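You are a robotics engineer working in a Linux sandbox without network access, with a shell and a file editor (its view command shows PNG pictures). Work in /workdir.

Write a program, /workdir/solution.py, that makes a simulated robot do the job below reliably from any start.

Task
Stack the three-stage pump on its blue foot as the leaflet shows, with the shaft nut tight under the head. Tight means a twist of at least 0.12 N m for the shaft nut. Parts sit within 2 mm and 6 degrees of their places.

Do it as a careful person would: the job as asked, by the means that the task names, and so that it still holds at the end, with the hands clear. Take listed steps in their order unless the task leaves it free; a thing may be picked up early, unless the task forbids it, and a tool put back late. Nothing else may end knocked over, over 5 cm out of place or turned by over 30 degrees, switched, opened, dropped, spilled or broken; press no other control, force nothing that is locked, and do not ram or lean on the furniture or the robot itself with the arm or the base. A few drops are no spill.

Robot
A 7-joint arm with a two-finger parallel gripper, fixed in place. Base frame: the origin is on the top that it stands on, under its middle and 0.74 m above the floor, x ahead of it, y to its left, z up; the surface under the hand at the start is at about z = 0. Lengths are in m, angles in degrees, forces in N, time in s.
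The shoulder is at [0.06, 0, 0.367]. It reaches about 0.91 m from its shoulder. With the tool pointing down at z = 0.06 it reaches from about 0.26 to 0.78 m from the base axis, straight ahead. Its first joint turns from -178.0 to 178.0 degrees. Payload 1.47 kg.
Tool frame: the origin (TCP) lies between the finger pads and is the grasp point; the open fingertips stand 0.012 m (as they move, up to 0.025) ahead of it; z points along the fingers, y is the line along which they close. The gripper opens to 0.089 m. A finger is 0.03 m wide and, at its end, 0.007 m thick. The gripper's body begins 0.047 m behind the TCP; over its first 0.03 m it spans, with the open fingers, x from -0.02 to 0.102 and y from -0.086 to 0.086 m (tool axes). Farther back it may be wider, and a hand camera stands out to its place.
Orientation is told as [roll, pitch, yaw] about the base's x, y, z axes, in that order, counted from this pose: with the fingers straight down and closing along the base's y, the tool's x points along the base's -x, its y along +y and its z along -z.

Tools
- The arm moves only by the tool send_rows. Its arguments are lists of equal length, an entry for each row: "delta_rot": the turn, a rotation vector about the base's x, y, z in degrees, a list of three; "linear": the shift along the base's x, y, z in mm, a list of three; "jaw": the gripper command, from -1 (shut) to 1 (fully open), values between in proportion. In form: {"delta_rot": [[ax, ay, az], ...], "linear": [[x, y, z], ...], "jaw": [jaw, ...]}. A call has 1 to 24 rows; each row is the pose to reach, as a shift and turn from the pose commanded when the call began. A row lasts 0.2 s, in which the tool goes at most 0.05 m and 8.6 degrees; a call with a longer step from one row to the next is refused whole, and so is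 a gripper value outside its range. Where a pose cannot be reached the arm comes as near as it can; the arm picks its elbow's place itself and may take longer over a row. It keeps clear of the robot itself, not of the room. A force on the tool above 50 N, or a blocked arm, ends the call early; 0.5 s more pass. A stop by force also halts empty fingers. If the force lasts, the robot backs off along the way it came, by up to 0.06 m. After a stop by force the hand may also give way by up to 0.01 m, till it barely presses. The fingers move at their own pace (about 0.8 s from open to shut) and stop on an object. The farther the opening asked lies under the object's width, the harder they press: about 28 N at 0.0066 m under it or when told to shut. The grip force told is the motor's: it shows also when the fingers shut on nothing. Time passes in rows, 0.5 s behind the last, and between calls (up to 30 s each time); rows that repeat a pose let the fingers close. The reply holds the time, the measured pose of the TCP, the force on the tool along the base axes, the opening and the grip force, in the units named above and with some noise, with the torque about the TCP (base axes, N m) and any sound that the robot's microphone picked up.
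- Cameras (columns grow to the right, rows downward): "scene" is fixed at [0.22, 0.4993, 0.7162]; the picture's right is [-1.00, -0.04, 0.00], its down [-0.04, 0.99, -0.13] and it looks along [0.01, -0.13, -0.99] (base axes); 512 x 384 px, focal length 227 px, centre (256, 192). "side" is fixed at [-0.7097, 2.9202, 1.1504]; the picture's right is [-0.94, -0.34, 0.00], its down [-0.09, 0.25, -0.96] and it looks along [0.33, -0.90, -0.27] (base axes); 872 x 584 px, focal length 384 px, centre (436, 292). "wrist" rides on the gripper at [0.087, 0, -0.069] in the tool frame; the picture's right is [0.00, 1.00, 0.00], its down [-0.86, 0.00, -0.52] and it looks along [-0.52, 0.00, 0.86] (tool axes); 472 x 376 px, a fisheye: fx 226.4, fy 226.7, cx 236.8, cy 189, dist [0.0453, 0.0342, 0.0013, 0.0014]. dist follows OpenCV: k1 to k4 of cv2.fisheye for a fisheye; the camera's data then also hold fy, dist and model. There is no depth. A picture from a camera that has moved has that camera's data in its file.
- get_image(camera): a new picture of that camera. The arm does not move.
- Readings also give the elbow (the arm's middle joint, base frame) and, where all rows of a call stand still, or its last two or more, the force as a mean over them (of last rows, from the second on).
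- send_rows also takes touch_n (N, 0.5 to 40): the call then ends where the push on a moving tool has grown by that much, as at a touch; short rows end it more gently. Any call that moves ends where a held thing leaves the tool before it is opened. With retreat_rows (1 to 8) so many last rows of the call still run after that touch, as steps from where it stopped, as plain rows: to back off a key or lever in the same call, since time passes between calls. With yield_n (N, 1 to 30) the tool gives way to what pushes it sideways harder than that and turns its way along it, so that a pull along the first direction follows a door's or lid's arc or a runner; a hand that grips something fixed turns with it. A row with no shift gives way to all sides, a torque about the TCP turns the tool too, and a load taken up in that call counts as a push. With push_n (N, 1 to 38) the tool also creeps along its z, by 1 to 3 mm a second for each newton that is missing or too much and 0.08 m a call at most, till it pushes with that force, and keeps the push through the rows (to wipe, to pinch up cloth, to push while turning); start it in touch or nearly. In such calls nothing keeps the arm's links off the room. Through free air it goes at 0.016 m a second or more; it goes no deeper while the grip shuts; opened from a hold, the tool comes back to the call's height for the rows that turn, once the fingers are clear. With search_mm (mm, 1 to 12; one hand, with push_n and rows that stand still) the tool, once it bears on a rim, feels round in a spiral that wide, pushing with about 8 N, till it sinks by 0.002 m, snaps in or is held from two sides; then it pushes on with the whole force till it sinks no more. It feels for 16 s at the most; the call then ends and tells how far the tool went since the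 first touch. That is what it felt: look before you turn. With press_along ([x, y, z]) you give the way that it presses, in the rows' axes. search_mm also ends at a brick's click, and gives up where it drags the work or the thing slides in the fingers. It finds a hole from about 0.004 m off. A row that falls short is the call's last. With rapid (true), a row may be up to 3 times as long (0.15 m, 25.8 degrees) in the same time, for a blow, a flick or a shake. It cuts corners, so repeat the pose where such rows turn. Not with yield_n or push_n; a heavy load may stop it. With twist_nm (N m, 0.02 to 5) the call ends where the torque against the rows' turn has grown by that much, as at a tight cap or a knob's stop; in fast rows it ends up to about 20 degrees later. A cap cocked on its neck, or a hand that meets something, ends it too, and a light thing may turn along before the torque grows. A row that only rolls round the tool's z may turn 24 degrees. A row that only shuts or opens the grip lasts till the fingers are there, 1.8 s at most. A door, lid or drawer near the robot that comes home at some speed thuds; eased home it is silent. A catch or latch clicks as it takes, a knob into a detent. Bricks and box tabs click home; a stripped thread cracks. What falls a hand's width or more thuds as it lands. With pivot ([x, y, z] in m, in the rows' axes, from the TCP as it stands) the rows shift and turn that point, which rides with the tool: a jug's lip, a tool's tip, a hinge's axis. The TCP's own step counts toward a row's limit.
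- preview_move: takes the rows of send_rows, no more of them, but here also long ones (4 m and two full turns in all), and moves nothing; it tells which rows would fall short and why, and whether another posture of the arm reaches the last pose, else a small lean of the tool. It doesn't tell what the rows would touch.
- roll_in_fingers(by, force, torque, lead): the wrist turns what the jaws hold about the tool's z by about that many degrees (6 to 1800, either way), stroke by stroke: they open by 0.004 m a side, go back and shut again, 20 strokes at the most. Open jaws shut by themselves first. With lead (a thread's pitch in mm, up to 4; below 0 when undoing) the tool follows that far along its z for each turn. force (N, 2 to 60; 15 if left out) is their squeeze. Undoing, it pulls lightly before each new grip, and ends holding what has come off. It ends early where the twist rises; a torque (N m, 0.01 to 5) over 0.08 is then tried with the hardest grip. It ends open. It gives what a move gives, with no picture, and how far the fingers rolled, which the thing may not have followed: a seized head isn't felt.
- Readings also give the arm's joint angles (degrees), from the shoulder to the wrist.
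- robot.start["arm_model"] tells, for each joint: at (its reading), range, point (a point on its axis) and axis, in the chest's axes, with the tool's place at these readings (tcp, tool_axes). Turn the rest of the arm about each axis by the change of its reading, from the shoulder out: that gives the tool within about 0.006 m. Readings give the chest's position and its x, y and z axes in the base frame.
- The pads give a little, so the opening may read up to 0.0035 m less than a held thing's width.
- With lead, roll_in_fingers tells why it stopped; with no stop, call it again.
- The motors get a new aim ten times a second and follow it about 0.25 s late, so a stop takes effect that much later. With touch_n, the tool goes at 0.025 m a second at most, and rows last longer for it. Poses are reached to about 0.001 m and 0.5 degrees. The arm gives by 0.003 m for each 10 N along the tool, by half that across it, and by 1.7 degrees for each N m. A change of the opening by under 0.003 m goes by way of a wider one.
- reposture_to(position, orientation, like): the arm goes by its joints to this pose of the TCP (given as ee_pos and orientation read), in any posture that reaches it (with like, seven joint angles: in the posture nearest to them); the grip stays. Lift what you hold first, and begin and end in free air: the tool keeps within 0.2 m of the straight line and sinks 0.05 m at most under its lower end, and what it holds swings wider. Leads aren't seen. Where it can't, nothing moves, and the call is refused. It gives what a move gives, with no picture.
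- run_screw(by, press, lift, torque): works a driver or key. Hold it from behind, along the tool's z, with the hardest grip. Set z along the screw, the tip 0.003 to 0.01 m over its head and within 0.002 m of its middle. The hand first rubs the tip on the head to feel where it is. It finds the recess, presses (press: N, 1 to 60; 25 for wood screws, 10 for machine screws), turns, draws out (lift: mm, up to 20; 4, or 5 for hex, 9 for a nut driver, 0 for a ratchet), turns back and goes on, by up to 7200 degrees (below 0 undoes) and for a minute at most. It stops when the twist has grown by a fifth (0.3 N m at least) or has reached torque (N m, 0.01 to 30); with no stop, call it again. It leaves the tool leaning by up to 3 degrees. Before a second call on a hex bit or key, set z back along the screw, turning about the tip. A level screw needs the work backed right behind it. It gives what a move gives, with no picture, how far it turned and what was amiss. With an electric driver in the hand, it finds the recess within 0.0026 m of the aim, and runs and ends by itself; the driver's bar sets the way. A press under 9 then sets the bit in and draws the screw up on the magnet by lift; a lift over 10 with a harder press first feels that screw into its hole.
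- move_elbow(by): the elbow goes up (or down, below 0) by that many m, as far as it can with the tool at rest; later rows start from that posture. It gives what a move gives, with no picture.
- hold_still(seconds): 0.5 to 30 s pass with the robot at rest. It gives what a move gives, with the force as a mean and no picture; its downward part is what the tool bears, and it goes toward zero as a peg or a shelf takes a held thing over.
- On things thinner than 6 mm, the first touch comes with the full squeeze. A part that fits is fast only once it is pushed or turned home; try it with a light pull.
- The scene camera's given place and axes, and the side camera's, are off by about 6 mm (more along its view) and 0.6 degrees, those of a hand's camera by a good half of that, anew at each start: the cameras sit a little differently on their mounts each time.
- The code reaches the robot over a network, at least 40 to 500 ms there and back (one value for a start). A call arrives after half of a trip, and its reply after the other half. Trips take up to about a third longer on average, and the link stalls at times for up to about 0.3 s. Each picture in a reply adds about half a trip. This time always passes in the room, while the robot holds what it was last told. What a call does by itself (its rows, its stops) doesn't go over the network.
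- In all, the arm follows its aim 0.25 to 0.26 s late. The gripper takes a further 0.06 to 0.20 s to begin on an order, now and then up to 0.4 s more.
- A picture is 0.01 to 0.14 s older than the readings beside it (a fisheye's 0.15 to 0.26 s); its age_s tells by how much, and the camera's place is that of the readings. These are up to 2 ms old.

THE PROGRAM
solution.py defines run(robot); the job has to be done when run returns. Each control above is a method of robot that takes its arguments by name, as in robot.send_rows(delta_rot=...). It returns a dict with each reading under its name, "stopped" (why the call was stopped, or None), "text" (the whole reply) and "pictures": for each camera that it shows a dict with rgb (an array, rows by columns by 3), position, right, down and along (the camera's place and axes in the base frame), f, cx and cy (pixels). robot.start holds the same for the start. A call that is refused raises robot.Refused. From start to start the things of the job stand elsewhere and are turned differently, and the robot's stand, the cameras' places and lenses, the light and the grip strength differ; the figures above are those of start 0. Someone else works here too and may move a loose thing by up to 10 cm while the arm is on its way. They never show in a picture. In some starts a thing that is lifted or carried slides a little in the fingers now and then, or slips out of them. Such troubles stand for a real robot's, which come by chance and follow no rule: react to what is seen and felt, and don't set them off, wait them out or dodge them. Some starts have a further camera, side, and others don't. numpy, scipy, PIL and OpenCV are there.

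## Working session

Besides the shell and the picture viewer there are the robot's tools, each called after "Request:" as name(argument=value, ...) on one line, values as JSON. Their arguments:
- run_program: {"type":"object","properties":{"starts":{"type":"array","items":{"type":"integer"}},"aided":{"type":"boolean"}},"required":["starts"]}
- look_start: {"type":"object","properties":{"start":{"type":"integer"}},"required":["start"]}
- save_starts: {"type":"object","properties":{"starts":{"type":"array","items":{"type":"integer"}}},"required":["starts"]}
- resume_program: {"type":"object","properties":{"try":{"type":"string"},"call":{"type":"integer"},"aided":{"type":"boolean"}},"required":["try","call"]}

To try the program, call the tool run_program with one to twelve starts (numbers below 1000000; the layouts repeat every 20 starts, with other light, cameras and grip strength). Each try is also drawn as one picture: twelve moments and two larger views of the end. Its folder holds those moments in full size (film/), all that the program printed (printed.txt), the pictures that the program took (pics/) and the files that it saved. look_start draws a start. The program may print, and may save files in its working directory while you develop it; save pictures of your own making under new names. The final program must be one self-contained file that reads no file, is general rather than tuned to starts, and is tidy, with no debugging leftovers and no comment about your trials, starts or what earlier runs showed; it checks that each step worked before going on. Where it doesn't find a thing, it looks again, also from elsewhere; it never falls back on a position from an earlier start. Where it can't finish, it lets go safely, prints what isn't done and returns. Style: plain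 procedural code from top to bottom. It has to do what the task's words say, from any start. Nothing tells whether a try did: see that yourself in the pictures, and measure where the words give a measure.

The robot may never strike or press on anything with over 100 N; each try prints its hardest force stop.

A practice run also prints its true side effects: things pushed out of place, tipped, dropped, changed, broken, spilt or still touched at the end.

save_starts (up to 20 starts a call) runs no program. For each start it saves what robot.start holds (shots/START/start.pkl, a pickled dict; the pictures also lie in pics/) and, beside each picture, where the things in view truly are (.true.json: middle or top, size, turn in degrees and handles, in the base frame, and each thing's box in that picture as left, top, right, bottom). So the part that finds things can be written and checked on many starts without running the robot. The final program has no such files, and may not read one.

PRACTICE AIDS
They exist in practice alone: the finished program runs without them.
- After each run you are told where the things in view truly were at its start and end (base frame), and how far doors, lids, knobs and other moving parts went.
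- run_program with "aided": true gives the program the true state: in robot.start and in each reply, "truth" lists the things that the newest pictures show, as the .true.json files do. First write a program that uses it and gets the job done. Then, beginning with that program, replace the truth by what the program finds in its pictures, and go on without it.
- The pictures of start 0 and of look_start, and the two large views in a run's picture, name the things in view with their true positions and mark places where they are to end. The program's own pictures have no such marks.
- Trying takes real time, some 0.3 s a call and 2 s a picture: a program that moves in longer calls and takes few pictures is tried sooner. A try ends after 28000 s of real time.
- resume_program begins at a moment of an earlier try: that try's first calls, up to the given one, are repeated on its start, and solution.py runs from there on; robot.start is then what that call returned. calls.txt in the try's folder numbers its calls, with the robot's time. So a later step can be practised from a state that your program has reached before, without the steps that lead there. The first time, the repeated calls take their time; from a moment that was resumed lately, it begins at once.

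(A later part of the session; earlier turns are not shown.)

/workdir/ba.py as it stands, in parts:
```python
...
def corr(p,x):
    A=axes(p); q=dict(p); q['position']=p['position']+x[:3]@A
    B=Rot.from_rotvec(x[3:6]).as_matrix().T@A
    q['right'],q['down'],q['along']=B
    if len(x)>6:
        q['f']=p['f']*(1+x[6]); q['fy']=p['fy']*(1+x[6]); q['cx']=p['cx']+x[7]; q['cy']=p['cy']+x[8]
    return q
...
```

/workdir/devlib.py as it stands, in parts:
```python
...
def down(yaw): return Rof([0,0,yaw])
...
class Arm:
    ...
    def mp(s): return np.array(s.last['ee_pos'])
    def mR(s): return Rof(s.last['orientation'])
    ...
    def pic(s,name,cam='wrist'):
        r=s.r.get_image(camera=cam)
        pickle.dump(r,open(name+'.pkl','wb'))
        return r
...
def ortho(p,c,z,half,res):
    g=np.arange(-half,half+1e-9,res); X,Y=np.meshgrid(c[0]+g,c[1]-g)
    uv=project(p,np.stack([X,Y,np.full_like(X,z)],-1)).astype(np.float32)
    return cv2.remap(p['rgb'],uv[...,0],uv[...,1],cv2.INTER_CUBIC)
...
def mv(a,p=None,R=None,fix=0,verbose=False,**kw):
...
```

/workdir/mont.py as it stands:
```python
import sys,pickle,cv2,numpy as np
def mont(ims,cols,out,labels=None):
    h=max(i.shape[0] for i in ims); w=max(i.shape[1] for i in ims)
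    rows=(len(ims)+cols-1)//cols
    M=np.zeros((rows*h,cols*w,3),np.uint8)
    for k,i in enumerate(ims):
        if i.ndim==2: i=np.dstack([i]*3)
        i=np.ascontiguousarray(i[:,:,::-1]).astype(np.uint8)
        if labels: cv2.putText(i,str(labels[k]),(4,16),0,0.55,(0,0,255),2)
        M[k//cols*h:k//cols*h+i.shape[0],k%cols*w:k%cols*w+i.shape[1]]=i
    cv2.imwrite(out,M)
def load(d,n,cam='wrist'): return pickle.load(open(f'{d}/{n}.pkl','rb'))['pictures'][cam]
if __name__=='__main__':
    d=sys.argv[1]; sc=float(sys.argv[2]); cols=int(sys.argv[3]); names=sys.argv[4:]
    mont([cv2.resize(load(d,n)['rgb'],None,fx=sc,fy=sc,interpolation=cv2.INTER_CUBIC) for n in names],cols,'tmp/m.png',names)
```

View /workdir/tmp/m.png

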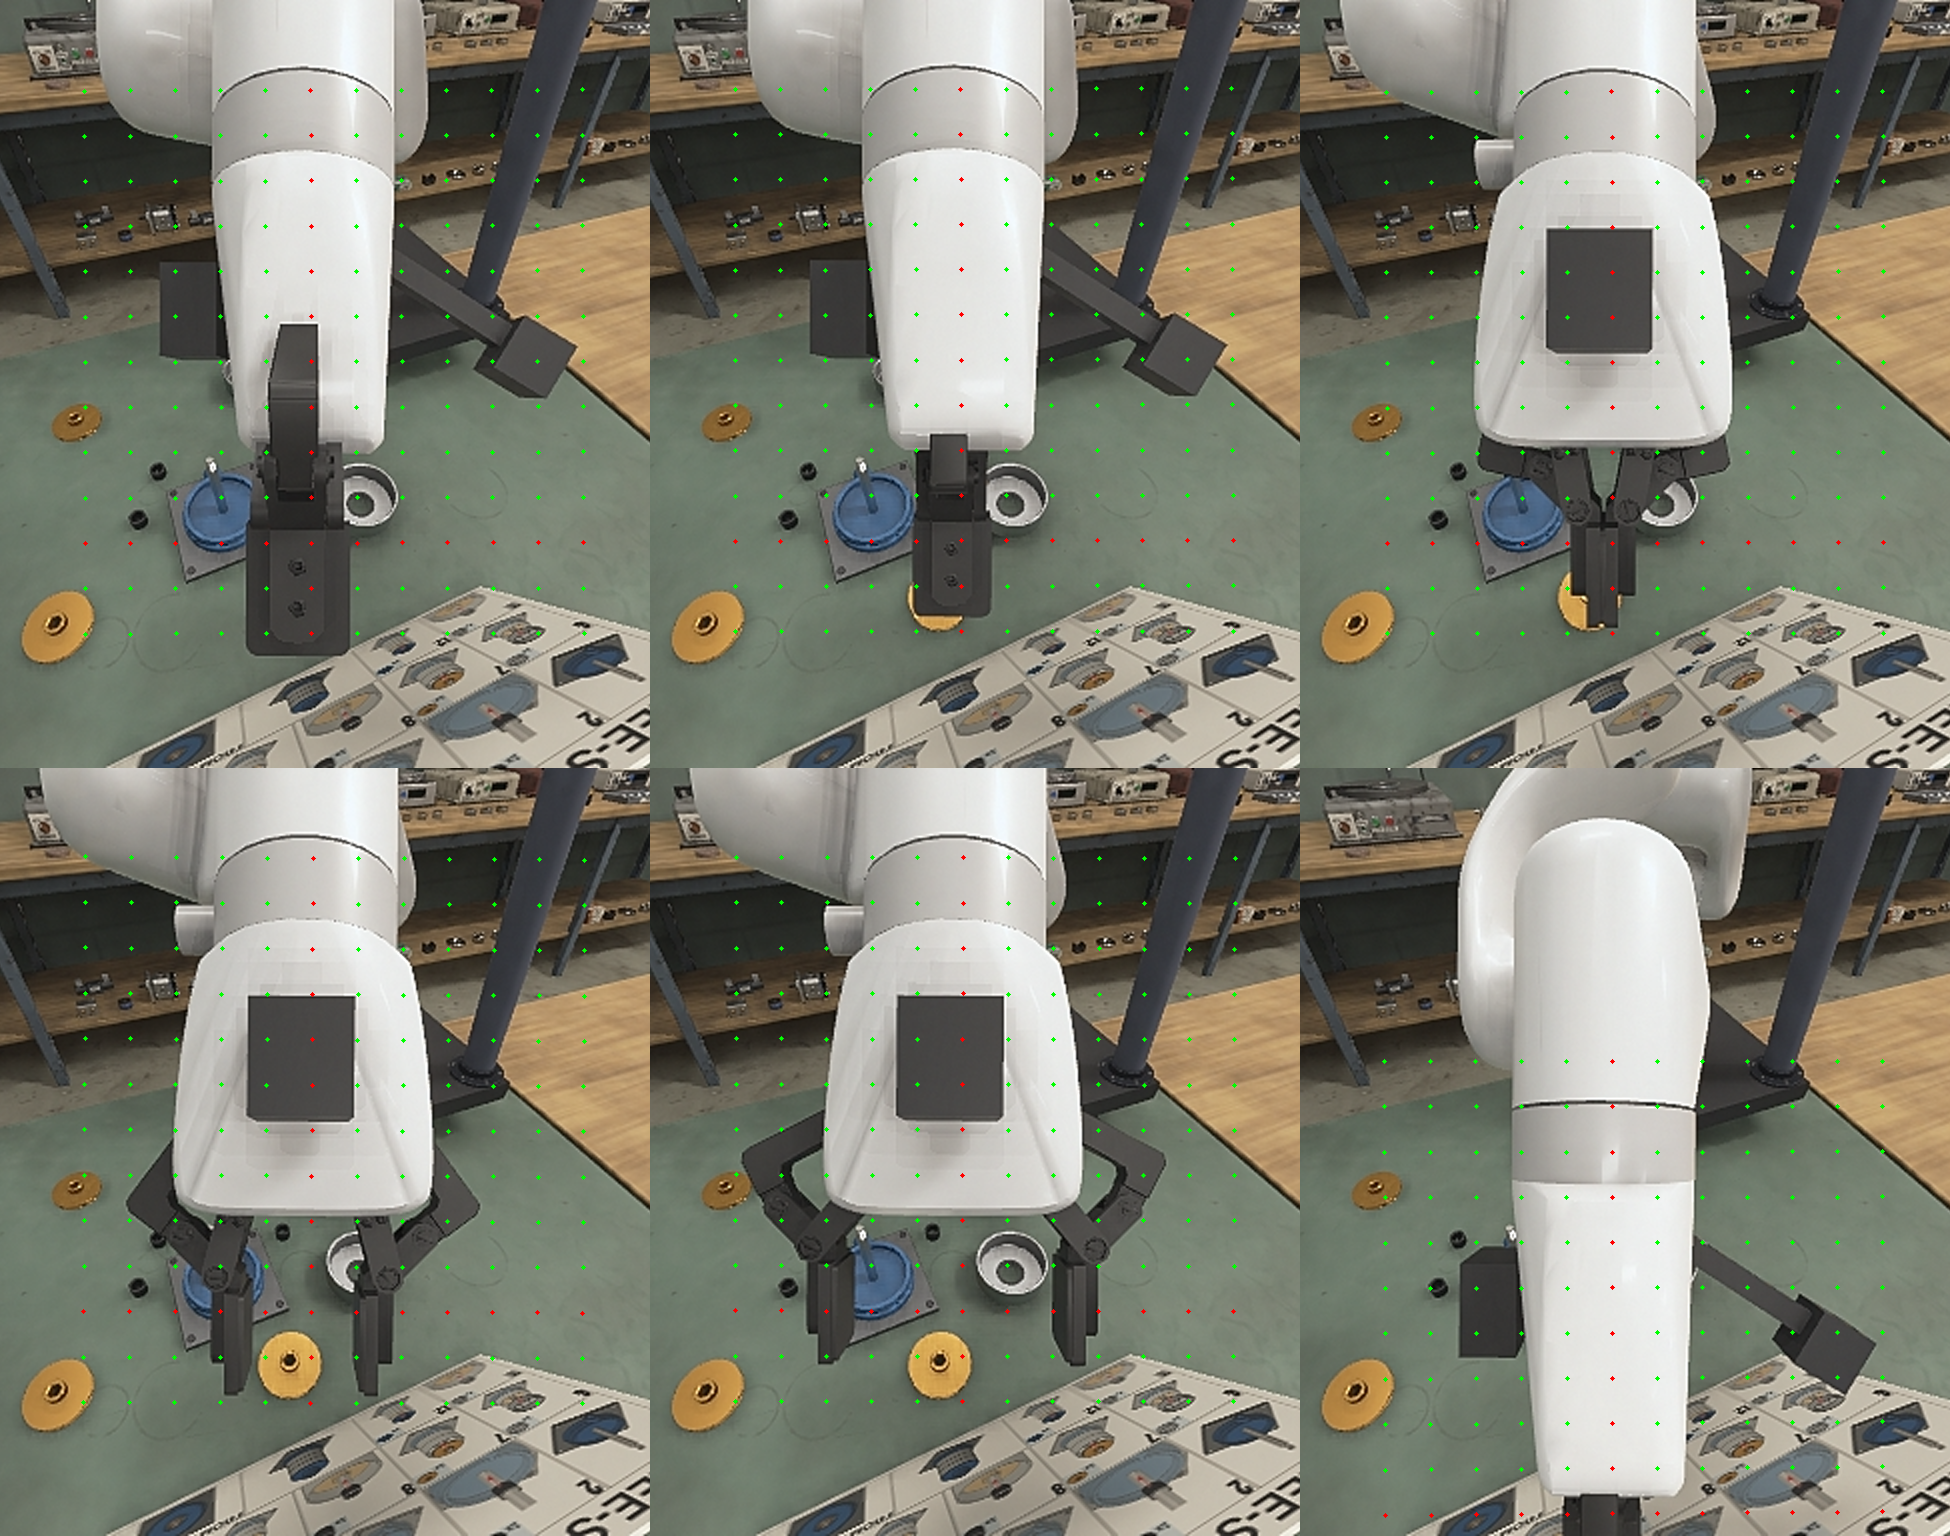

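```bash
cd /workdir; python3 -c "
from mont import *
from devlib import *
ims=[]
for s,c in ((0,'wrist'),(0,'scene'),(11,'scene'),(13,'scene'),(5,'scene'),(4,'wrist')):
    p=pickle.load(open(f'shots/{s}/start.pkl','rb'))['pictures'][c]
    im=ortho(p,[0,0],0.1,0.3,0.001)
    for a in range(0,601,50):
        for b in range(0,601,50): cv2.circle(im,(a,b),2,(255,0,0) if 300 in (a,b) else (0,255,0),-1)
    ims.append(im)
mont(ims,3,'tmp/m.png')
"
```

```text
(no output)
```

View /workdir/tmp/m.png

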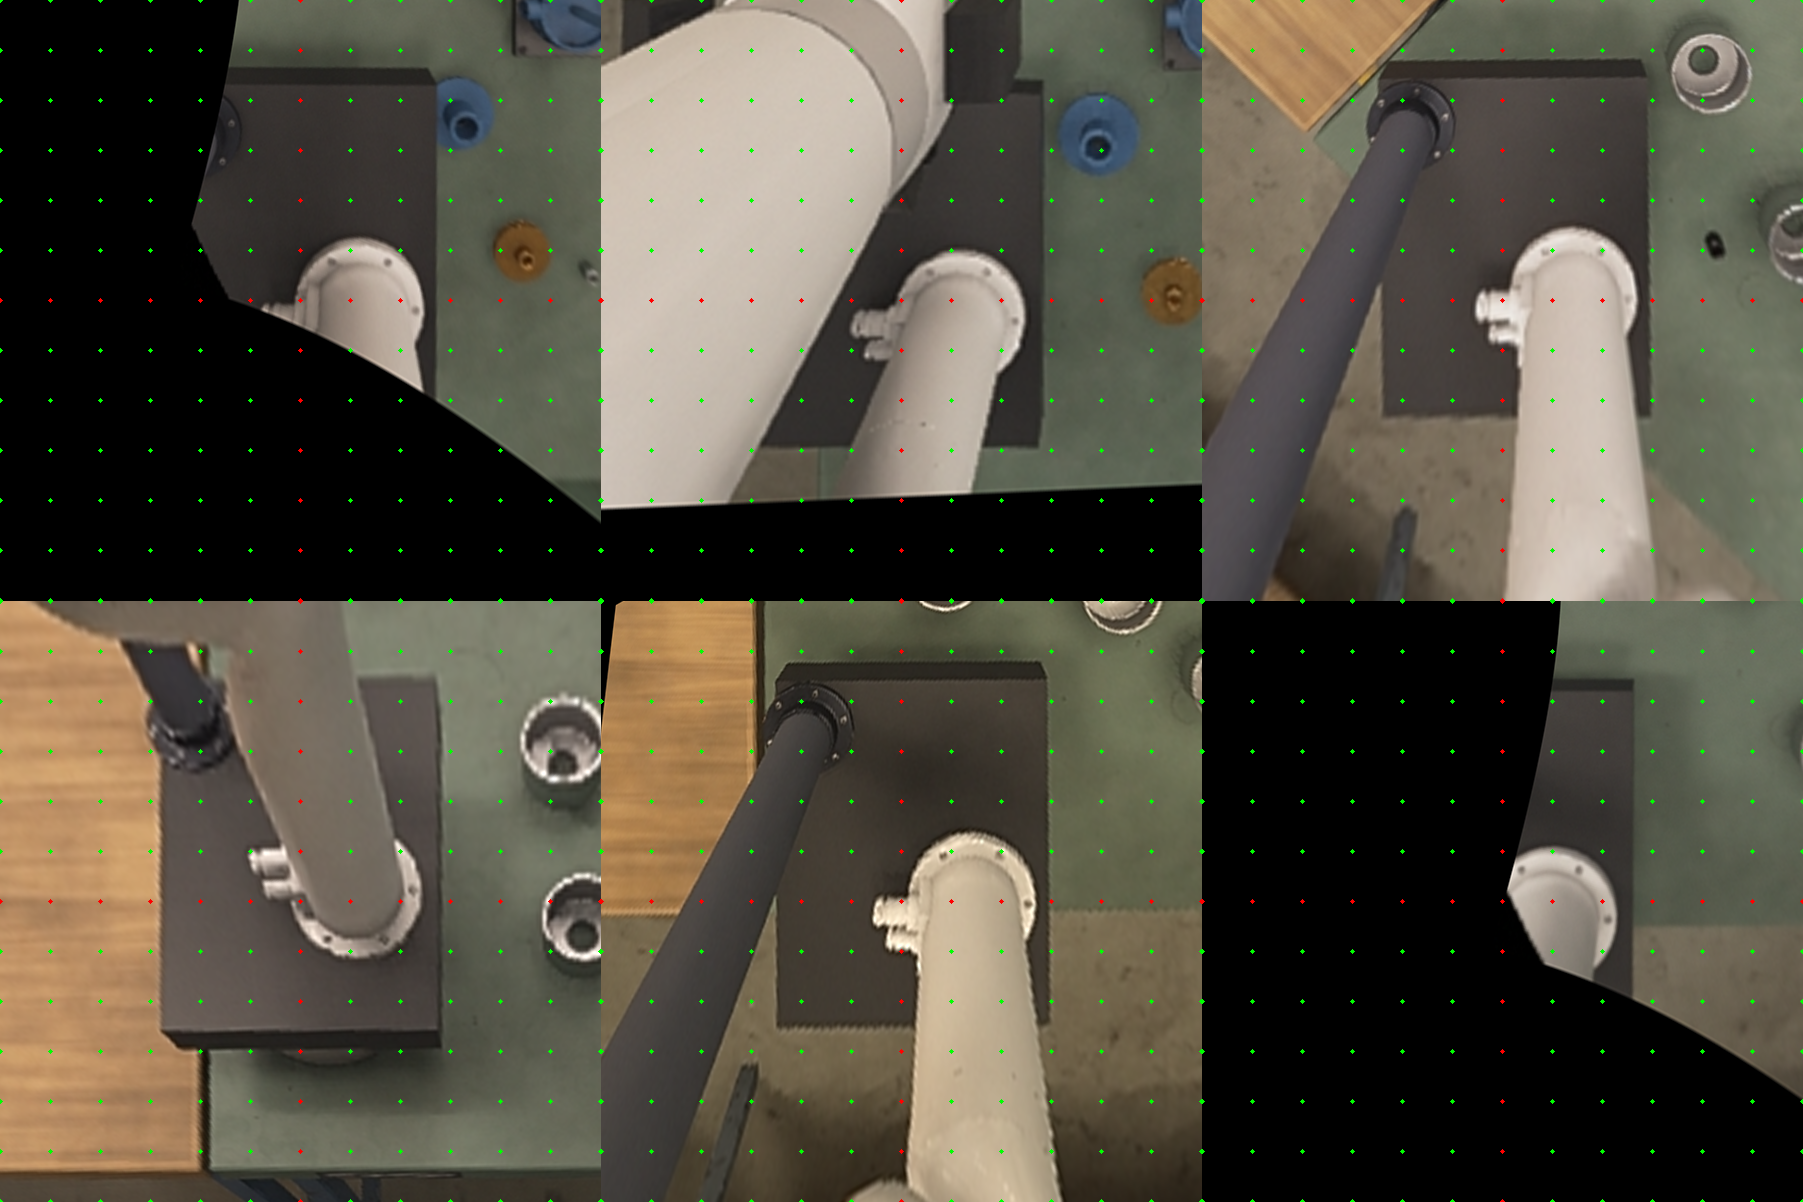

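```bash
cd /workdir; cat >> devlib.py <<'EOF'
def lean(psi,th):
    psi,th=np.radians([psi,th]); h=np.array([np.cos(psi),np.sin(psi),0]); up=np.array([0,0,1.])
    z=np.sin(th)*h-np.cos(th)*up; x=np.cos(th)*h+np.sin(th)*up
    return np.array([x,np.cross(z,x),z]).T
def tip(w): return 0.012+np.sqrt(0.055**2-(w/2-0.009)**2)-0.04204
def jawof(w): return float(np.clip(w/0.0889*2-1,-1,1))
def show(a,tag=''):
    r=a.last; print(tag,r['time_s'],r['ee_pos'],r['orientation'],'F',r.get('mean force',r['contact_force']),'M',r['moment'],'w',r['opening'],r['grasp_force'],r['stopped'],{k:v for k,v in r.items() if k not in ('stopped','text','time_s','ee_pos','orientation','contact_force','mean force','moment','opening','grasp_force','joint angles','elbow',"joints allow a turn about the tool's z of",'chest position','chest axes','truth','pictures')})
def rel(a,d,n=1,hold=0,rot=(0,0,0),**kw):
    d=np.array(d,float); rot=np.array(rot,float); fr=[(i+1)/n for i in range(n)]+[1]*hold
    a.last=a.r.send_rows(delta_rot=[(rot*f).tolist() for f in fr],linear=[(d*f*1000).tolist() for f in fr],jaw=[a.jaw]*len(fr),**kw); return a.last
def jaw(a,w):
    a.jaw=jawof(w); return rel(a,(0,0,0),hold=2)
def settle(a,p,R,n=3):
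    mv(a,p,R)
    for k in range(n):
        e=p-a.mp(); rv=Rot.from_matrix(R@a.mR().T).as_rotvec(degrees=True)
        rel(a,e/(k+1),rot=rv/(k+1))
EOF
cat > solution.py <<'EOF'
import sys; sys.path.insert(0,'/workdir')
from devlib import *
def run(robot):
    a=Arm(robot)
    F=np.array([0.43529,0.33013,0])
    mv(a,[0.35,0.25,0.3],down(-100)); mv(a,[0.45,0.05,0.2],lean(10,0))
    for w in (0.089,0.06,0.04,0.021,0.01,0):
        jaw(a,w); show(a,f'jaw{w}')
    for th,w in ((0,0.021),(40,0.021),(20,0.021)):
        jaw(a,w)
        mv(a,[0.5,0.0,0.045],lean(0,th),fix=1); show(a,'above'); print(a.last['joint angles'])
        rel(a,(0,0,-0.03),n=15,touch_n=2); show(a,'touch')
        for k in range(3): rel(a,(0,0,-0.001),hold=2); show(a,' push')
        rel(a,(0,0,0.03),n=2); show(a,'up')
    # spacer
    c=np.array([0.54858,0.26472,0])
    R=lean(10,40); G=np.array([-0.014,0,0.025])
    jaw(a,0.04)
    mv(a,[0.5,0.1,0.2],R); mv(a,c+[0,0,0.17]-R@G,R); settle(a,c+[0,0,0.03]-R@G,R); a.pic('s0'); print(a.last['joint angles'])
    rel(a,(0,0,-0.026),n=6,touch_n=3); show(a,'down'); a.pic('s1')
    jaw(a,0); show(a,'shut'); H=a.mR().T@(c-a.mp()); print('H',H); a.pic('s2')
    rel(a,(0,0,0.16),n=8,hold=3); show(a,'lift'); a.pic('s3')
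    R=lean(41,40)
    settle(a,F+[0,0,0.138]-R@H,R); show(a,'over'); print(a.last['joint angles']); a.pic('s4')
    for k in range(40):
        rel(a,(0,0,-0.003),n=2,hold=2,touch_n=4); b=a.mp()+a.mR()@H-F; show(a,str(np.round(b*1000,1)))
        if a.last['stopped'] and b[2]<0.03: break
    a.pic('s5')
    jaw(a,0.035); show(a,'open'); rel(a,(0,0,0.13),n=8); a.pic('s6')
EOF
```

```text
(no output)
```

Request:
run_program(starts=[9], aided=true)

```text
start 9: the program ran to its end; ended at 149 s after 95 calls; force stops 0; side effects: none; picture: runs/008_start9/film.png
truly, at the start (base frame, m): shaft spacer middle [0.549, 0.264, 0.008], turned -108.0 degrees; stage chamber middle [0.301, 0.407, 0.019], turned 6.0 degrees; stage impeller middle [0.446, 0.16, 0.008], turned -33.0 degrees; shaft spacer middle [0.556, 0.363, 0.008], turned 119.0 degrees; stage chamber middle [0.142, 0.381, 0.019], turned 97.0 degrees; stage impeller middle [0.648, 0.506, 0.008], turned -132.0 degrees; shaft spacer middle [0.325, 0.196, 0.008], turned -65.0 degrees; stage chamber middle [0.195, 0.26, 0.019], turned 0.0 degrees; stage impeller middle [0.754, 0.401, 0.008], turned 98.0 degrees; pump head middle [0.67, 0.269, 0.019], turned 52.0 degrees; shaft nut middle [0.379, 0.43, 0.008], turned -106.0 degrees; leaflet middle [0.341, 0.628, 0.133], turned 5.0 degrees
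truly, at the end (base frame, m): shaft spacer middle [0.435, 0.33, 0.031], turned -82.0 degrees; stage chamber middle [0.301, 0.407, 0.019], turned 6.0 degrees; stage impeller middle [0.446, 0.16, 0.008], turned -33.0 degrees; shaft spacer middle [0.556, 0.363, 0.008], turned 119.0 degrees; stage chamber middle [0.142, 0.381, 0.019], turned 97.0 degrees; stage impeller middle [0.648, 0.506, 0.008], turned -132.0 degrees; shaft spacer middle [0.325, 0.196, 0.008], turned -65.0 degrees; stage chamber middle [0.195, 0.26, 0.019], turned 0.0 degrees; stage impeller middle [0.754, 0.401, 0.008], turned 98.0 degrees; pump head middle [0.67, 0.269, 0.019], turned 52.0 degrees; shaft nut middle [0.379, 0.43, 0.008], turned -106.0 degrees; leaflet middle [0.341, 0.628, 0.133], turned 5.0 degrees
0.0, 40.1, -138.7] F [-2.06, -1.24, 0.43] M [-0.01, 0.02, 0.0] w 0.0208 27.8 None {}
[-0.1  0.4 78.8] 117.6 [0.4305, 0.3265, 0.1103] [0.1, 40.1, -138.7] F [-0.38, -2.19, 0.22] M [-0.03, 0.01, 0.04] w 0.0208 27.7 None {}
[-0.2  0.2 75.7] 119.2 [0.4304, 0.3263, 0.1072] [0.1, 40.2, -138.7] F [-0.14, -0.81, -0.06] M [-0.02, -0.01, 0.02] w 0.0208 27.7 None {}
[-0.2 -0.2 72.4] 120.9 [0.4304, 0.3258, 0.1039] [0.0, 40.2, -138.7] F [-0.08, 0.57, -0.02] M [0.04, 0.0, -0.01] w 0.0208 27.7 None {}
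[-0.2 -0.5 69.8] 122.5 [0.4304, 0.3256, 0.1013] [0.1, 40.2, -138.7] F [0.0, -0.24, -0.3] M [-0.03, 0.0, -0.02] w 0.0208 27.1 None {}
[ 0.2  0.1 66.8] 124.1 [0.4308, 0.3261, 0.0983] [0.0, 40.2, -138.7] F [-0.58, -0.48, 0.02] M [-0.01, 0.01, 0.0] w 0.0208 27.7 None {}
[ 0.   0.  63.2] 125.7 [0.4306, 0.3261, 0.0947] [0.1, 40.2, -138.7] F [-0.02, -0.02, -0.24] M [0.02, -0.01, 0.0] w 0.0208 27.5 None {}
[-0.1  0.2 61.1] 127.3 [0.4305, 0.3263, 0.0926] [0.1, 40.1, -138.7] F [-0.4, -1.86, -0.26] M [-0.05, 0.02, -0.03] w 0.0208 28.1 None {}
[-0.2  0.4 57.8] 128.9 [0.4304, 0.3265, 0.0893] [0.1, 40.2, -138.7] F [-0.43, -0.7, -0.29] M [0.01, 0.02, 0.01] w 0.0208 27.7 None {}
[ 0.1  0.2 54.1] 130.6 [0.4307, 0.3263, 0.0856] [0.1, 40.2, -138.7] F [-0.32, -0.48, -0.26] M [0.01, 0.03, -0.01] w 0.0208 28.4 None {}
[-0.2  0.2 51.4] 132.2 [0.4304, 0.3263, 0.0829] [0.1, 40.2, -138.7] F [-0.14, -0.17, -0.07] M [0.03, -0.04, -0.04] w 0.0208 28.5 None {}
[ 0.3 -0.2 48.2] 133.8 [0.4309, 0.3259, 0.0797] [0.0, 40.1, -138.7] F [-1.49, -0.68, -0.21] M [-0.01, 0.03, -0.01] w 0.0208 27.8 None {}
[-0.1  0.3 45.7] 135.4 [0.4305, 0.3264, 0.0772] [0.1, 40.2, -138.7] F [-1.41, -1.57, 0.54] M [-0.03, 0.01, 0.01] w 0.0208 27.9 None {}
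[-0.3  0.  41.8] 137.0 [0.4303, 0.3261, 0.0733] [0.1, 40.1, -138.7] F [-0.28, -2.39, 0.49] M [-0.01, 0.02, 0.02] w 0.0208 27.8 None {}
[-0.4  0.3 39.2] 138.6 [0.4302, 0.3264, 0.0707] [0.1, 40.2, -138.7] F [-0.43, -0.91, -0.42] M [-0.03, 0.01, 0.02] w 0.0208 28.3 None {}
[ 0.4 -0.3 35.9] 140.2 [0.431, 0.3258, 0.0674] [0.0, 40.1, -138.7] F [-1.79, -1.04, 0.47] M [-0.04, 0.02, 0.0] w 0.0208 27.5 None {}
[ 0.3 -0.2 32.9] 141.9 [0.431, 0.3259, 0.0644] [0.1, 40.0, -138.7] F [-2.72, -1.94, 1.03] M [-0.01, 0.05, 0.0] w 0.0208 28.4 None {}
[ 0.1  0.  29.9] 143.5 [0.4307, 0.3261, 0.0614] [0.0, 40.1, -138.7] F [-3.07, -1.99, 0.56] M [-0.04, 0.03, 0.01] w 0.0208 28.2 None {}
open 145.8 [0.4316, 0.3264, 0.0612] [0.0, 40.0, -138.7] F [-0.49, -0.41, 0.22] M [0.03, 0.0, 0.02] w 0.0341 0.0 None {}
```

```bash
cd /workdir; D=$(ls -d runs/*|tail -1); cut -c1-260 $D/printed.txt; python3 mont.py $D 1.2 3 s0 s1 s2 s3 s4 s5 s6
```

```text
jaw0.089 7.5 [0.4529, 0.0492, 0.1981] [-0.1, -0.3, -169.7] F [0.02, 0.06, -0.1] M [0.01, -0.01, 0.04] w 0.0889 0.1 None {}
jaw0.06 9.3 [0.4529, 0.0491, 0.1981] [-0.1, -0.3, -169.7] F [-0.35, -0.19, -0.1] M [-0.05, 0.02, 0.0] w 0.0601 0.0 None {}
jaw0.04 11.1 [0.4529, 0.0491, 0.198] [-0.1, -0.3, -169.8] F [-0.09, -0.03, -0.02] M [0.03, 0.0, 0.02] w 0.04 0.1 None {}
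jaw0.021 12.9 [0.4529, 0.0491, 0.198] [-0.1, -0.3, -169.8] F [-0.03, -0.14, -0.1] M [0.03, 0.0, 0.01] w 0.021 0.0 None {}
jaw0.01 14.6 [0.4529, 0.0491, 0.198] [-0.1, -0.3, -169.8] F [0.1, 0.07, -0.22] M [0.02, 0.01, 0.0] w 0.0101 0.0 None {}
jaw0 16.3 [0.4529, 0.0491, 0.1979] [-0.1, -0.3, -169.8] F [0.04, -0.23, -0.23] M [0.01, 0.02, 0.02] w 0.0 22.6 None {}
above 21.0 [0.4989, -0.0012, 0.0457] [0.0, 0.4, -180.0] F [0.1, 1.2, -0.5] M [-0.01, 0.01, -0.01] w 0.0208 0.1 None {}
[13.1, 29.8, -10.8, 133.7, 18.0, 17.3, -13.5]
touch 24.4 [0.4966, -0.0022, 0.0254] [0.1, 0.4, -180.0] F [0.8, -0.1, 0.3] M [0.01, 0.02, 0.01] w 0.0208 0.0 stopped in row 13: the force on the tool changed by as much as was asked; the commanded pose now lies on the row's line, as far along as the tool got {
 push 25.8 [0.4965, -0.0022, 0.0253] [0.0, 0.3, 180.0] F [-0.28, -0.1, 2.36] M [0.0, 0.08, 0.02] w 0.0208 0.0 None {}
 push 27.3 [0.4965, -0.0022, 0.0253] [0.0, 0.2, 180.0] F [-1.5, 0.12, 5.25] M [0.0, 0.11, 0.0] w 0.0208 0.0 None {}
 push 28.7 [0.4966, -0.0022, 0.0253] [0.0, 0.2, 180.0] F [-2.02, 0.14, 7.5] M [-0.01, 0.19, 0.01] w 0.0208 0.1 None {}
up 30.0 [0.4962, -0.0011, 0.0534] [0.1, 0.4, 180.0] F [0.1, 0.7, 0.6] M [-0.01, -0.01, 0.01] w 0.0208 0.1 None {}
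above 34.4 [0.4995, 0.0006, 0.0446] [-0.2, 40.2, 179.9] F [-0.3, -0.8, 0.0] M [-0.01, 0.0, 0.0] w 0.0208 0.0 None {}
[-18.2, 48.0, 18.6, 150.7, 8.1, -57.7, -17.3]
touch 37.4 [0.4993, 0.0008, 0.029] [-0.2, 40.2, 179.9] F [1.0, 0.2, 0.2] M [-0.02, 0.03, 0.0] w 0.0208 0.1 stopped in row 11: the force on the tool changed by as much as was asked; the commanded pose now lies on the row's line, as far along as the tool got {'s
 push 38.8 [0.4994, 0.0008, 0.029] [-0.2, 40.2, 179.9] F [-0.35, -0.11, -0.18] M [0.0, 0.0, -0.01] w 0.0208 0.1 None {}
 push 40.2 [0.4997, 0.001, 0.029] [-0.1, 40.3, 179.9] F [-1.82, -0.12, 4.88] M [-0.06, 0.01, -0.07] w 0.0208 0.3 None {}
 push 41.6 [0.4997, 0.001, 0.029] [0.0, 40.3, 180.0] F [-3.93, -0.46, 8.31] M [-0.06, 0.07, -0.04] w 0.0208 0.5 None {}
up 42.8 [0.4998, 0.001, 0.0563] [-0.1, 40.3, 179.9] F [0.5, 0.5, 0.2] M [0.0, 0.01, -0.02] w 0.0208 0.0 None {}
above 46.9 [0.4996, 0.0006, 0.0451] [0.0, 19.8, -180.0] F [0.0, -0.1, -0.7] M [0.04, 0.0, 0.0] w 0.0208 0.1 None {}
[-7.8, 31.7, 12.8, 146.0, 23.8, -18.5, -22.1]
touch 49.7 [0.4998, 0.0005, 0.0288] [0.0, 19.7, -179.9] F [0.3, -0.2, 0.5] M [0.0, -0.01, -0.02] w 0.0208 0.0 stopped in row 10: the force on the tool changed by as much as was asked; the commanded pose now lies on the row's line, as far along as the tool got 
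 push 51.2 [0.5, 0.0005, 0.0287] [0.0, 19.8, -179.9] F [-0.81, 0.26, 2.77] M [-0.01, -0.01, 0.03] w 0.0208 0.0 None {}
 push 52.6 [0.5, 0.0005, 0.0287] [0.0, 19.7, -179.9] F [-1.56, 0.26, 5.3] M [0.02, 0.11, -0.02] w 0.0208 0.1 None {}
 push 54.0 [0.5, 0.0006, 0.0287] [0.1, 19.7, -179.9] F [-2.57, -1.2, 7.49] M [-0.03, 0.11, 0.01] w 0.0214 0.3 None {}
up 55.2 [0.4986, 0.0007, 0.0551] [0.0, 19.8, -179.9] F [-0.4, 0.1, 0.4] M [-0.03, 0.02, 0.0] w 0.0208 0.1 None {}
[22.2, 49.7, 21.6, 125.5, 44.7, -44.0, -25.7]
down 67.9 [0.5429, 0.2636, 0.0317] [-0.1, 40.1, -170.0] F [0.1, 0.5, -0.3] M [-0.02, 0.01, 0.03] w 0.0402 0.0 None {}
shut 70.2 [0.5425, 0.2636, 0.0315] [-0.1, 40.1, -170.0] F [-0.27, -0.1, 0.3] M [-0.02, 0.01, 0.03] w 0.0208 27.8 None {}
H [-1.55610607e-02  1.80001864e-06  2.80771115e-02]
lift 73.7 [0.5414, 0.2634, 0.1908] [-0.1, 40.1, -170.0] F [-0.01, 0.03, -0.25] M [-0.02, -0.01, 0.0] w 0.0208 28.0 None {}
over 79.1 [0.4316, 0.3256, 0.1707] [0.1, 40.2, -138.6] F [0.5, 0.0, -0.4] M [0.0, 0.03, 0.01] w 0.0208 27.5 None {}
[9.3, 21.3, 38.4, 150.6, 25.1, -31.4, -27.0]
[  1.1   0.2 136.6] 81.2 [0.4317, 0.3263, 0.1681] [0.1, 40.2, -138.7] F [0.12, 0.05, -0.04] M [0.0, 0.01, -0.01] w 0.0208 27.8 None {}
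[  1.1   0.  132.8] 82.8 [0.4317, 0.3261, 0.1643] [0.1, 40.2, -138.7] F [-0.17, -0.07, -0.39] M [-0.01, 0.02, 0.0] w 0.0208 27.8 None {}
[  0.8   0.6 130. ] 84.4 [0.4314, 0.3267, 0.1615] [0.1, 40.2, -138.7] F [0.11, 0.22, -0.25] M [-0.02, 0.03, 0.0] w 0.0208 28.1 None {}
[  0.8   1.7 127. ] 86.0 [0.4314, 0.3278, 0.1585] [0.1, 40.2, -138.7] F [0.04, -0.06, -0.16] M [0.02, 0.0, 0.0] w 0.0208 27.4 None {}
[  2.    0.7 123.2] 87.6 [0.4326, 0.3268, 0.1547] [0.1, 40.2, -138.7] F [0.15, 0.1, -0.4] M [0.01, 0.02, -0.01] w 0.0208 27.8 None {}
[  1.1   0.9 120.4] 89.2 [0.4317, 0.3269, 0.1519] [0.0, 40.2, -138.7] F [0.12, -0.21, -0.36] M [0.02, -0.04, 0.0] w 0.0208 27.4 None {}
[  0.6   0.6 117. ] 90.9 [0.4312, 0.3266, 0.1485] [0.0, 40.2, -138.7] F [-0.19, 0.08, -0.26] M [0.03, 0.01, 0.0] w 0.0208 28.0 None {}
[  0.9   0.4 115.3] 92.3 [0.4315, 0.3265, 0.1468] [0.1, 40.2, -138.7] F [0.0, -0.9, -0.9] M [0.03, -0.01, 0.01] w 0.0208 28.0 stopped in row 3: the force on the tool changed by as much as was asked; the commanded pose now lies on the row's line, as far along a
[  0.7   0.4 115.1] 93.8 [0.4313, 0.3265, 0.1466] [0.1, 40.2, -138.7] F [-0.2, -0.9, -0.1] M [-0.03, 0.06, 0.0] w 0.0208 28.4 stopped in row 3: the force on the tool changed by as much as was asked; the commanded pose now lies on the row's line, as far along a
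[  0.5   0.3 114.9] 95.2 [0.4311, 0.3264, 0.1464] [0.1, 40.2, -138.7] F [0.0, -0.2, -0.7] M [-0.01, 0.0, -0.01] w 0.0208 28.0 stopped in row 3: the force on the tool changed by as much as was asked; the commanded pose now lies on the row's line, as far along a
[  0.4   0.3 114.8] 96.6 [0.431, 0.3264, 0.1463] [0.1, 40.2, -138.7] F [-0.3, 0.0, -0.2] M [0.01, 0.03, -0.03] w 0.0208 27.5 stopped in row 3: the force on the tool changed by as much as was asked; the commanded pose now lies on the row's line, as far along as
[3.000e-01 1.000e-01 1.145e+02] 98.1 [0.4309, 0.3262, 0.146] [0.1, 40.2, -138.7] F [-0.4, 0.5, -0.4] M [0.0, 0.01, 0.02] w 0.0208 28.7 stopped in row 3: the force on the tool changed by as much as was asked; the commanded pose now lies on the row's line, as fa
[6.00e-01 1.00e-01 1.11e+02] 99.7 [0.4312, 0.3262, 0.1425] [0.0, 40.1, -138.7] F [-1.7, -0.5, -0.09] M [-0.03, 0.06, -0.02] w 0.0208 27.7 None {}
[  0.2   0.4 108. ] 101.3 [0.4308, 0.3264, 0.1395] [0.0, 40.2, -138.7] F [-1.03, -0.41, 0.34] M [-0.01, 0.0, 0.0] w 0.0208 28.2 None {}
[ -0.    0.2 105.1] 103.0 [0.4306, 0.3263, 0.1366] [0.1, 40.1, -138.7] F [-1.05, -1.78, -0.26] M [-0.03, 0.03, -0.03] w 0.0208 27.4 None {}
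[ -0.4   0.4 102.8] 104.6 [0.4302, 0.3265, 0.1343] [0.1, 40.2, -138.7] F [-0.26, -0.67, 0.14] M [-0.02, 0.01, 0.0] w 0.0208 27.7 None {}
[  0.2   0.  100. ] 106.2 [0.4308, 0.3261, 0.1315] [0.1, 40.2, -138.7] F [-1.11, -0.49, -0.29] M [-0.04, 0.0, 0.0] w 0.0208 27.9 None {}
[ 0.2 -0.3 97.6] 107.8 [0.4308, 0.3258, 0.1291] [0.1, 40.2, -138.7] F [0.03, -0.05, -0.07] M [-0.03, -0.01, 0.01] w 0.0208 27.8 None {}
[ 0.1  0.  93.8] 109.5 [0.4308, 0.3261, 0.1253] [0.0, 40.0, -138.7] F [-2.51, -2.06, 0.29] M [-0.02, 0.02, 0.01] w 0.0208 28.2 None {}
[ 0.1  0.1 90.8] 111.0 [0.4307, 0.3262, 0.1223] [0.0, 40.1, -138.7] F [-2.56, -1.89, 0.82] M [-0.02, 0.03, 0.02] w 0.0208 27.5 None {}
[ 0.1  0.4 87.2] 112.7 [0.4307, 0.3264, 0.1187] [0.0, 40.2, -138.7] F [-0.58, -0.58, -0.28] M [0.02, 0.01, 0.01] w 0.0208 27.9 None {}
[ 0.3 -0.3 84.7] 114.3 [0.4309, 0.3258, 0.1162] [0.1, 40.2, -138.7] F [-0.93, -0.6, 0.06] M [-0.04, 0.01, 0.0] w 0.0208 27.2 None {}
[ 0.1  0.  81.4] 116.0 [0.4307, 0.3261, 0.1129] [0.0, 40.1, -138.7] F [-2.06, -1.24, 0.43] M [-0.01, 0.02, 0.0] w 0.0208 27.8 None {}
[-0.1  0.4 78.8] 117.6 [0.4305, 0.3265, 0.1103] [0.1, 40.1, -138.7] F [-0.38, -2.19, 0.22] M [-0.03, 0.01, 0.04] w 0.0208 27.7 None {}
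[-0.2  0.2 75.7] 119.2 [0.4304, 0.3263, 0.1072] [0.1, 40.2, -138.7] F [-0.14, -0.81, -0.06] M [-0.02, -0.01, 0.02] w 0.0208 27.7 None {}
[-0.2 -0.2 72.4] 120.9 [0.4304, 0.3258, 0.1039] [0.0, 40.2, -138.7] F [-0.08, 0.57, -0.02] M [0.04, 0.0, -0.01] w 0.0208 27.7 None {}
[-0.2 -0.5 69.8] 122.5 [0.4304, 0.3256, 0.1013] [0.1, 40.2, -138.7] F [0.0, -0.24, -0.3] M [-0.03, 0.0, -0.02] w 0.0208 27.1 None {}
[ 0.2  0.1 66.8] 124.1 [0.4308, 0.3261, 0.0983] [0.0, 40.2, -138.7] F [-0.58, -0.48, 0.02] M [-0.01, 0.01, 0.0] w 0.0208 27.7 None {}
[ 0.   0.  63.2] 125.7 [0.4306, 0.3261, 0.0947] [0.1, 40.2, -138.7] F [-0.02, -0.02, -0.24] M [0.02, -0.01, 0.0] w 0.0208 27.5 None {}
[-0.1  0.2 61.1] 127.3 [0.4305, 0.3263, 0.0926] [0.1, 40.1, -138.7] F [-0.4, -1.86, -0.26] M [-0.05, 0.02, -0.03] w 0.0208 28.1 None {}
[-0.2  0.4 57.8] 128.9 [0.4304, 0.3265, 0.0893] [0.1, 40.2, -138.7] F [-0.43, -0.7, -0.29] M [0.01, 0.02, 0.01] w 0.0208 27.7 None {}
[ 0.1  0.2 54.1] 130.6 [0.4307, 0.3263, 0.0856] [0.1, 40.2, -138.7] F [-0.32, -0.48, -0.26] M [0.01, 0.03, -0.01] w 0.0208 28.4 None {}
[-0.2  0.2 51.4] 132.2 [0.4304, 0.3263, 0.0829] [0.1, 40.2, -138.7] F [-0.14, -0.17, -0.07] M [0.03, -0.04, -0.04] w 0.0208 28.5 None {}
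[ 0.3 -0.2 48.2] 133.8 [0.4309, 0.3259, 0.0797] [0.0, 40.1, -138.7] F [-1.49, -0.68, -0.21] M [-0.01, 0.03, -0.01] w 0.0208 27.8 None {}
[-0.1  0.3 45.7] 135.4 [0.4305, 0.3264, 0.0772] [0.1, 40.2, -138.7] F [-1.41, -1.57, 0.54] M [-0.03, 0.01, 0.01] w 0.0208 27.9 None {}
[-0.3  0.  41.8] 137.0 [0.4303, 0.3261, 0.0733] [0.1, 40.1, -138.7] F [-0.28, -2.39, 0.49] M [-0.01, 0.02, 0.02] w 0.0208 27.8 None {}
[-0.4  0.3 39.2] 138.6 [0.4302, 0.3264, 0.0707] [0.1, 40.2, -138.7] F [-0.43, -0.91, -0.42] M [-0.03, 0.01, 0.02] w 0.0208 28.3 None {}
[ 0.4 -0.3 35.9] 140.2 [0.431, 0.3258, 0.0674] [0.0, 40.1, -138.7] F [-1.79, -1.04, 0.47] M [-0.04, 0.02, 0.0] w 0.0208 27.5 None {}
[ 0.3 -0.2 32.9] 141.9 [0.431, 0.3259, 0.0644] [0.1, 40.0, -138.7] F [-2.72, -1.94, 1.03] M [-0.01, 0.05, 0.0] w 0.0208 28.4 None {}
[ 0.1  0.  29.9] 143.5 [0.4307, 0.3261, 0.0614] [0.0, 40.1, -138.7] F [-3.07, -1.99, 0.56] M [-0.04, 0.03, 0.01] w 0.0208 28.2 None {}
open 145.8 [0.4316, 0.3264, 0.0612] [0.0, 40.0, -138.7] F [-0.49, -0.41, 0.22] M [0.03, 0.0, 0.02] w 0.0341 0.0 None {}
```

View /workdir/tmp/m.png

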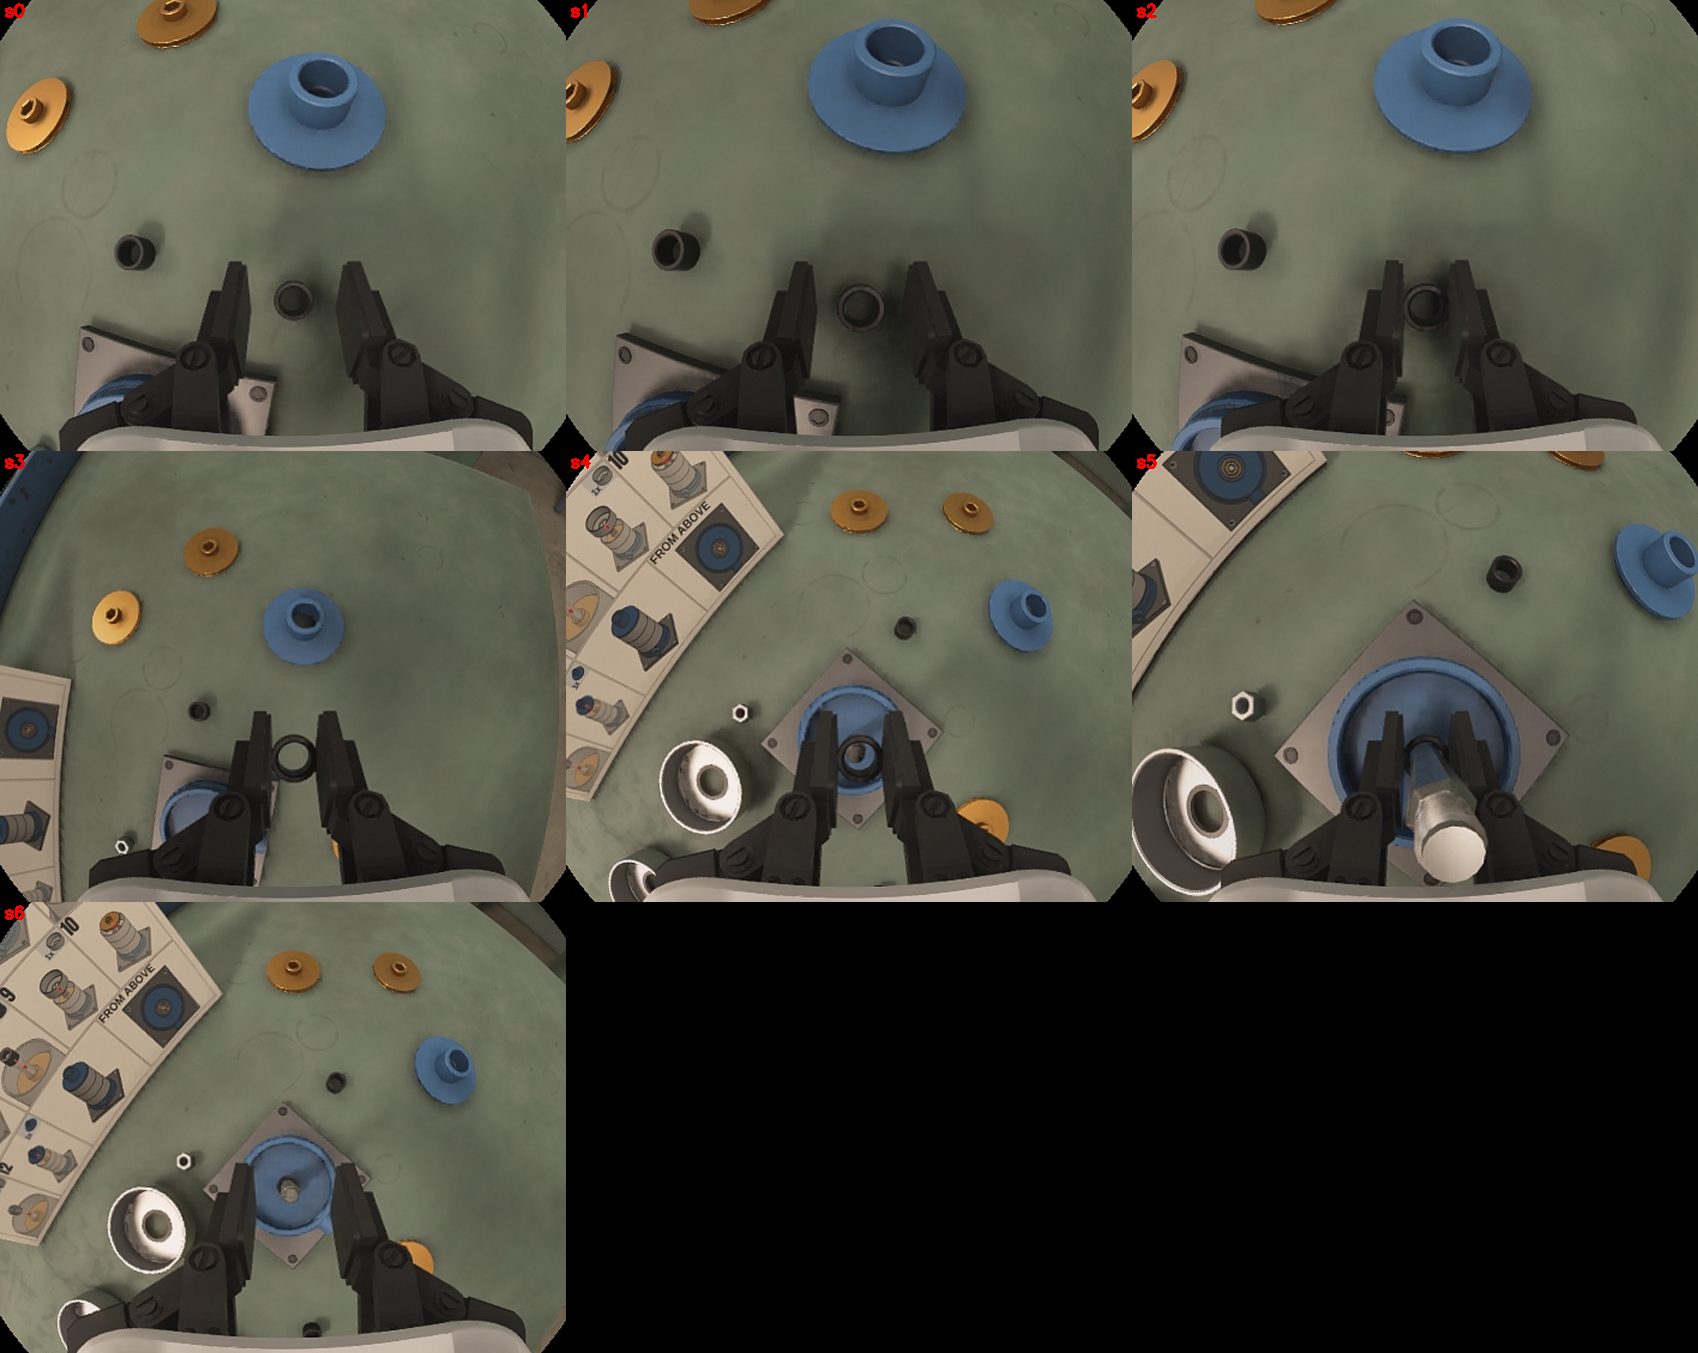

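```bash
cd /workdir; python3 -c "
from ba import *
x=np.load('tmp/x9.npy')
ims=[ortho(corr(load('runs/004_start9','imp_t'),x),[0.44568,0.16005],0.013,0.015,0.00005),
ortho(corr(load('runs/005_start9','f16'),x),[0.43529,0.33013],0.112,0.015,0.00005),
ortho(corr(load('runs/005_start9','f4'),x),[0.379,0.43],0.012,0.015,0.00005),
ortho(corr(load('runs/004_start9','spacer_t2'),x),[0.54858,0.26472],0.013,0.015,0.00005),
ortho(corr(load('runs/008_start9','s5'),x),[0.43529,0.33013],0.112,0.015,0.00005),
ortho(corr(load('runs/004_start9','nut_t'),x),[0.379,0.43],0.012,0.015,0.00005)]
for im in ims:
    for a in range(0,601,100):
        for b in range(0,601,100): cv2.circle(im,(a,b),2,(255,0,0) if 300 in (a,b) else (0,255,0),-1)
mont(ims,3,'tmp/m.png')
"
```

```text
(no output)
```

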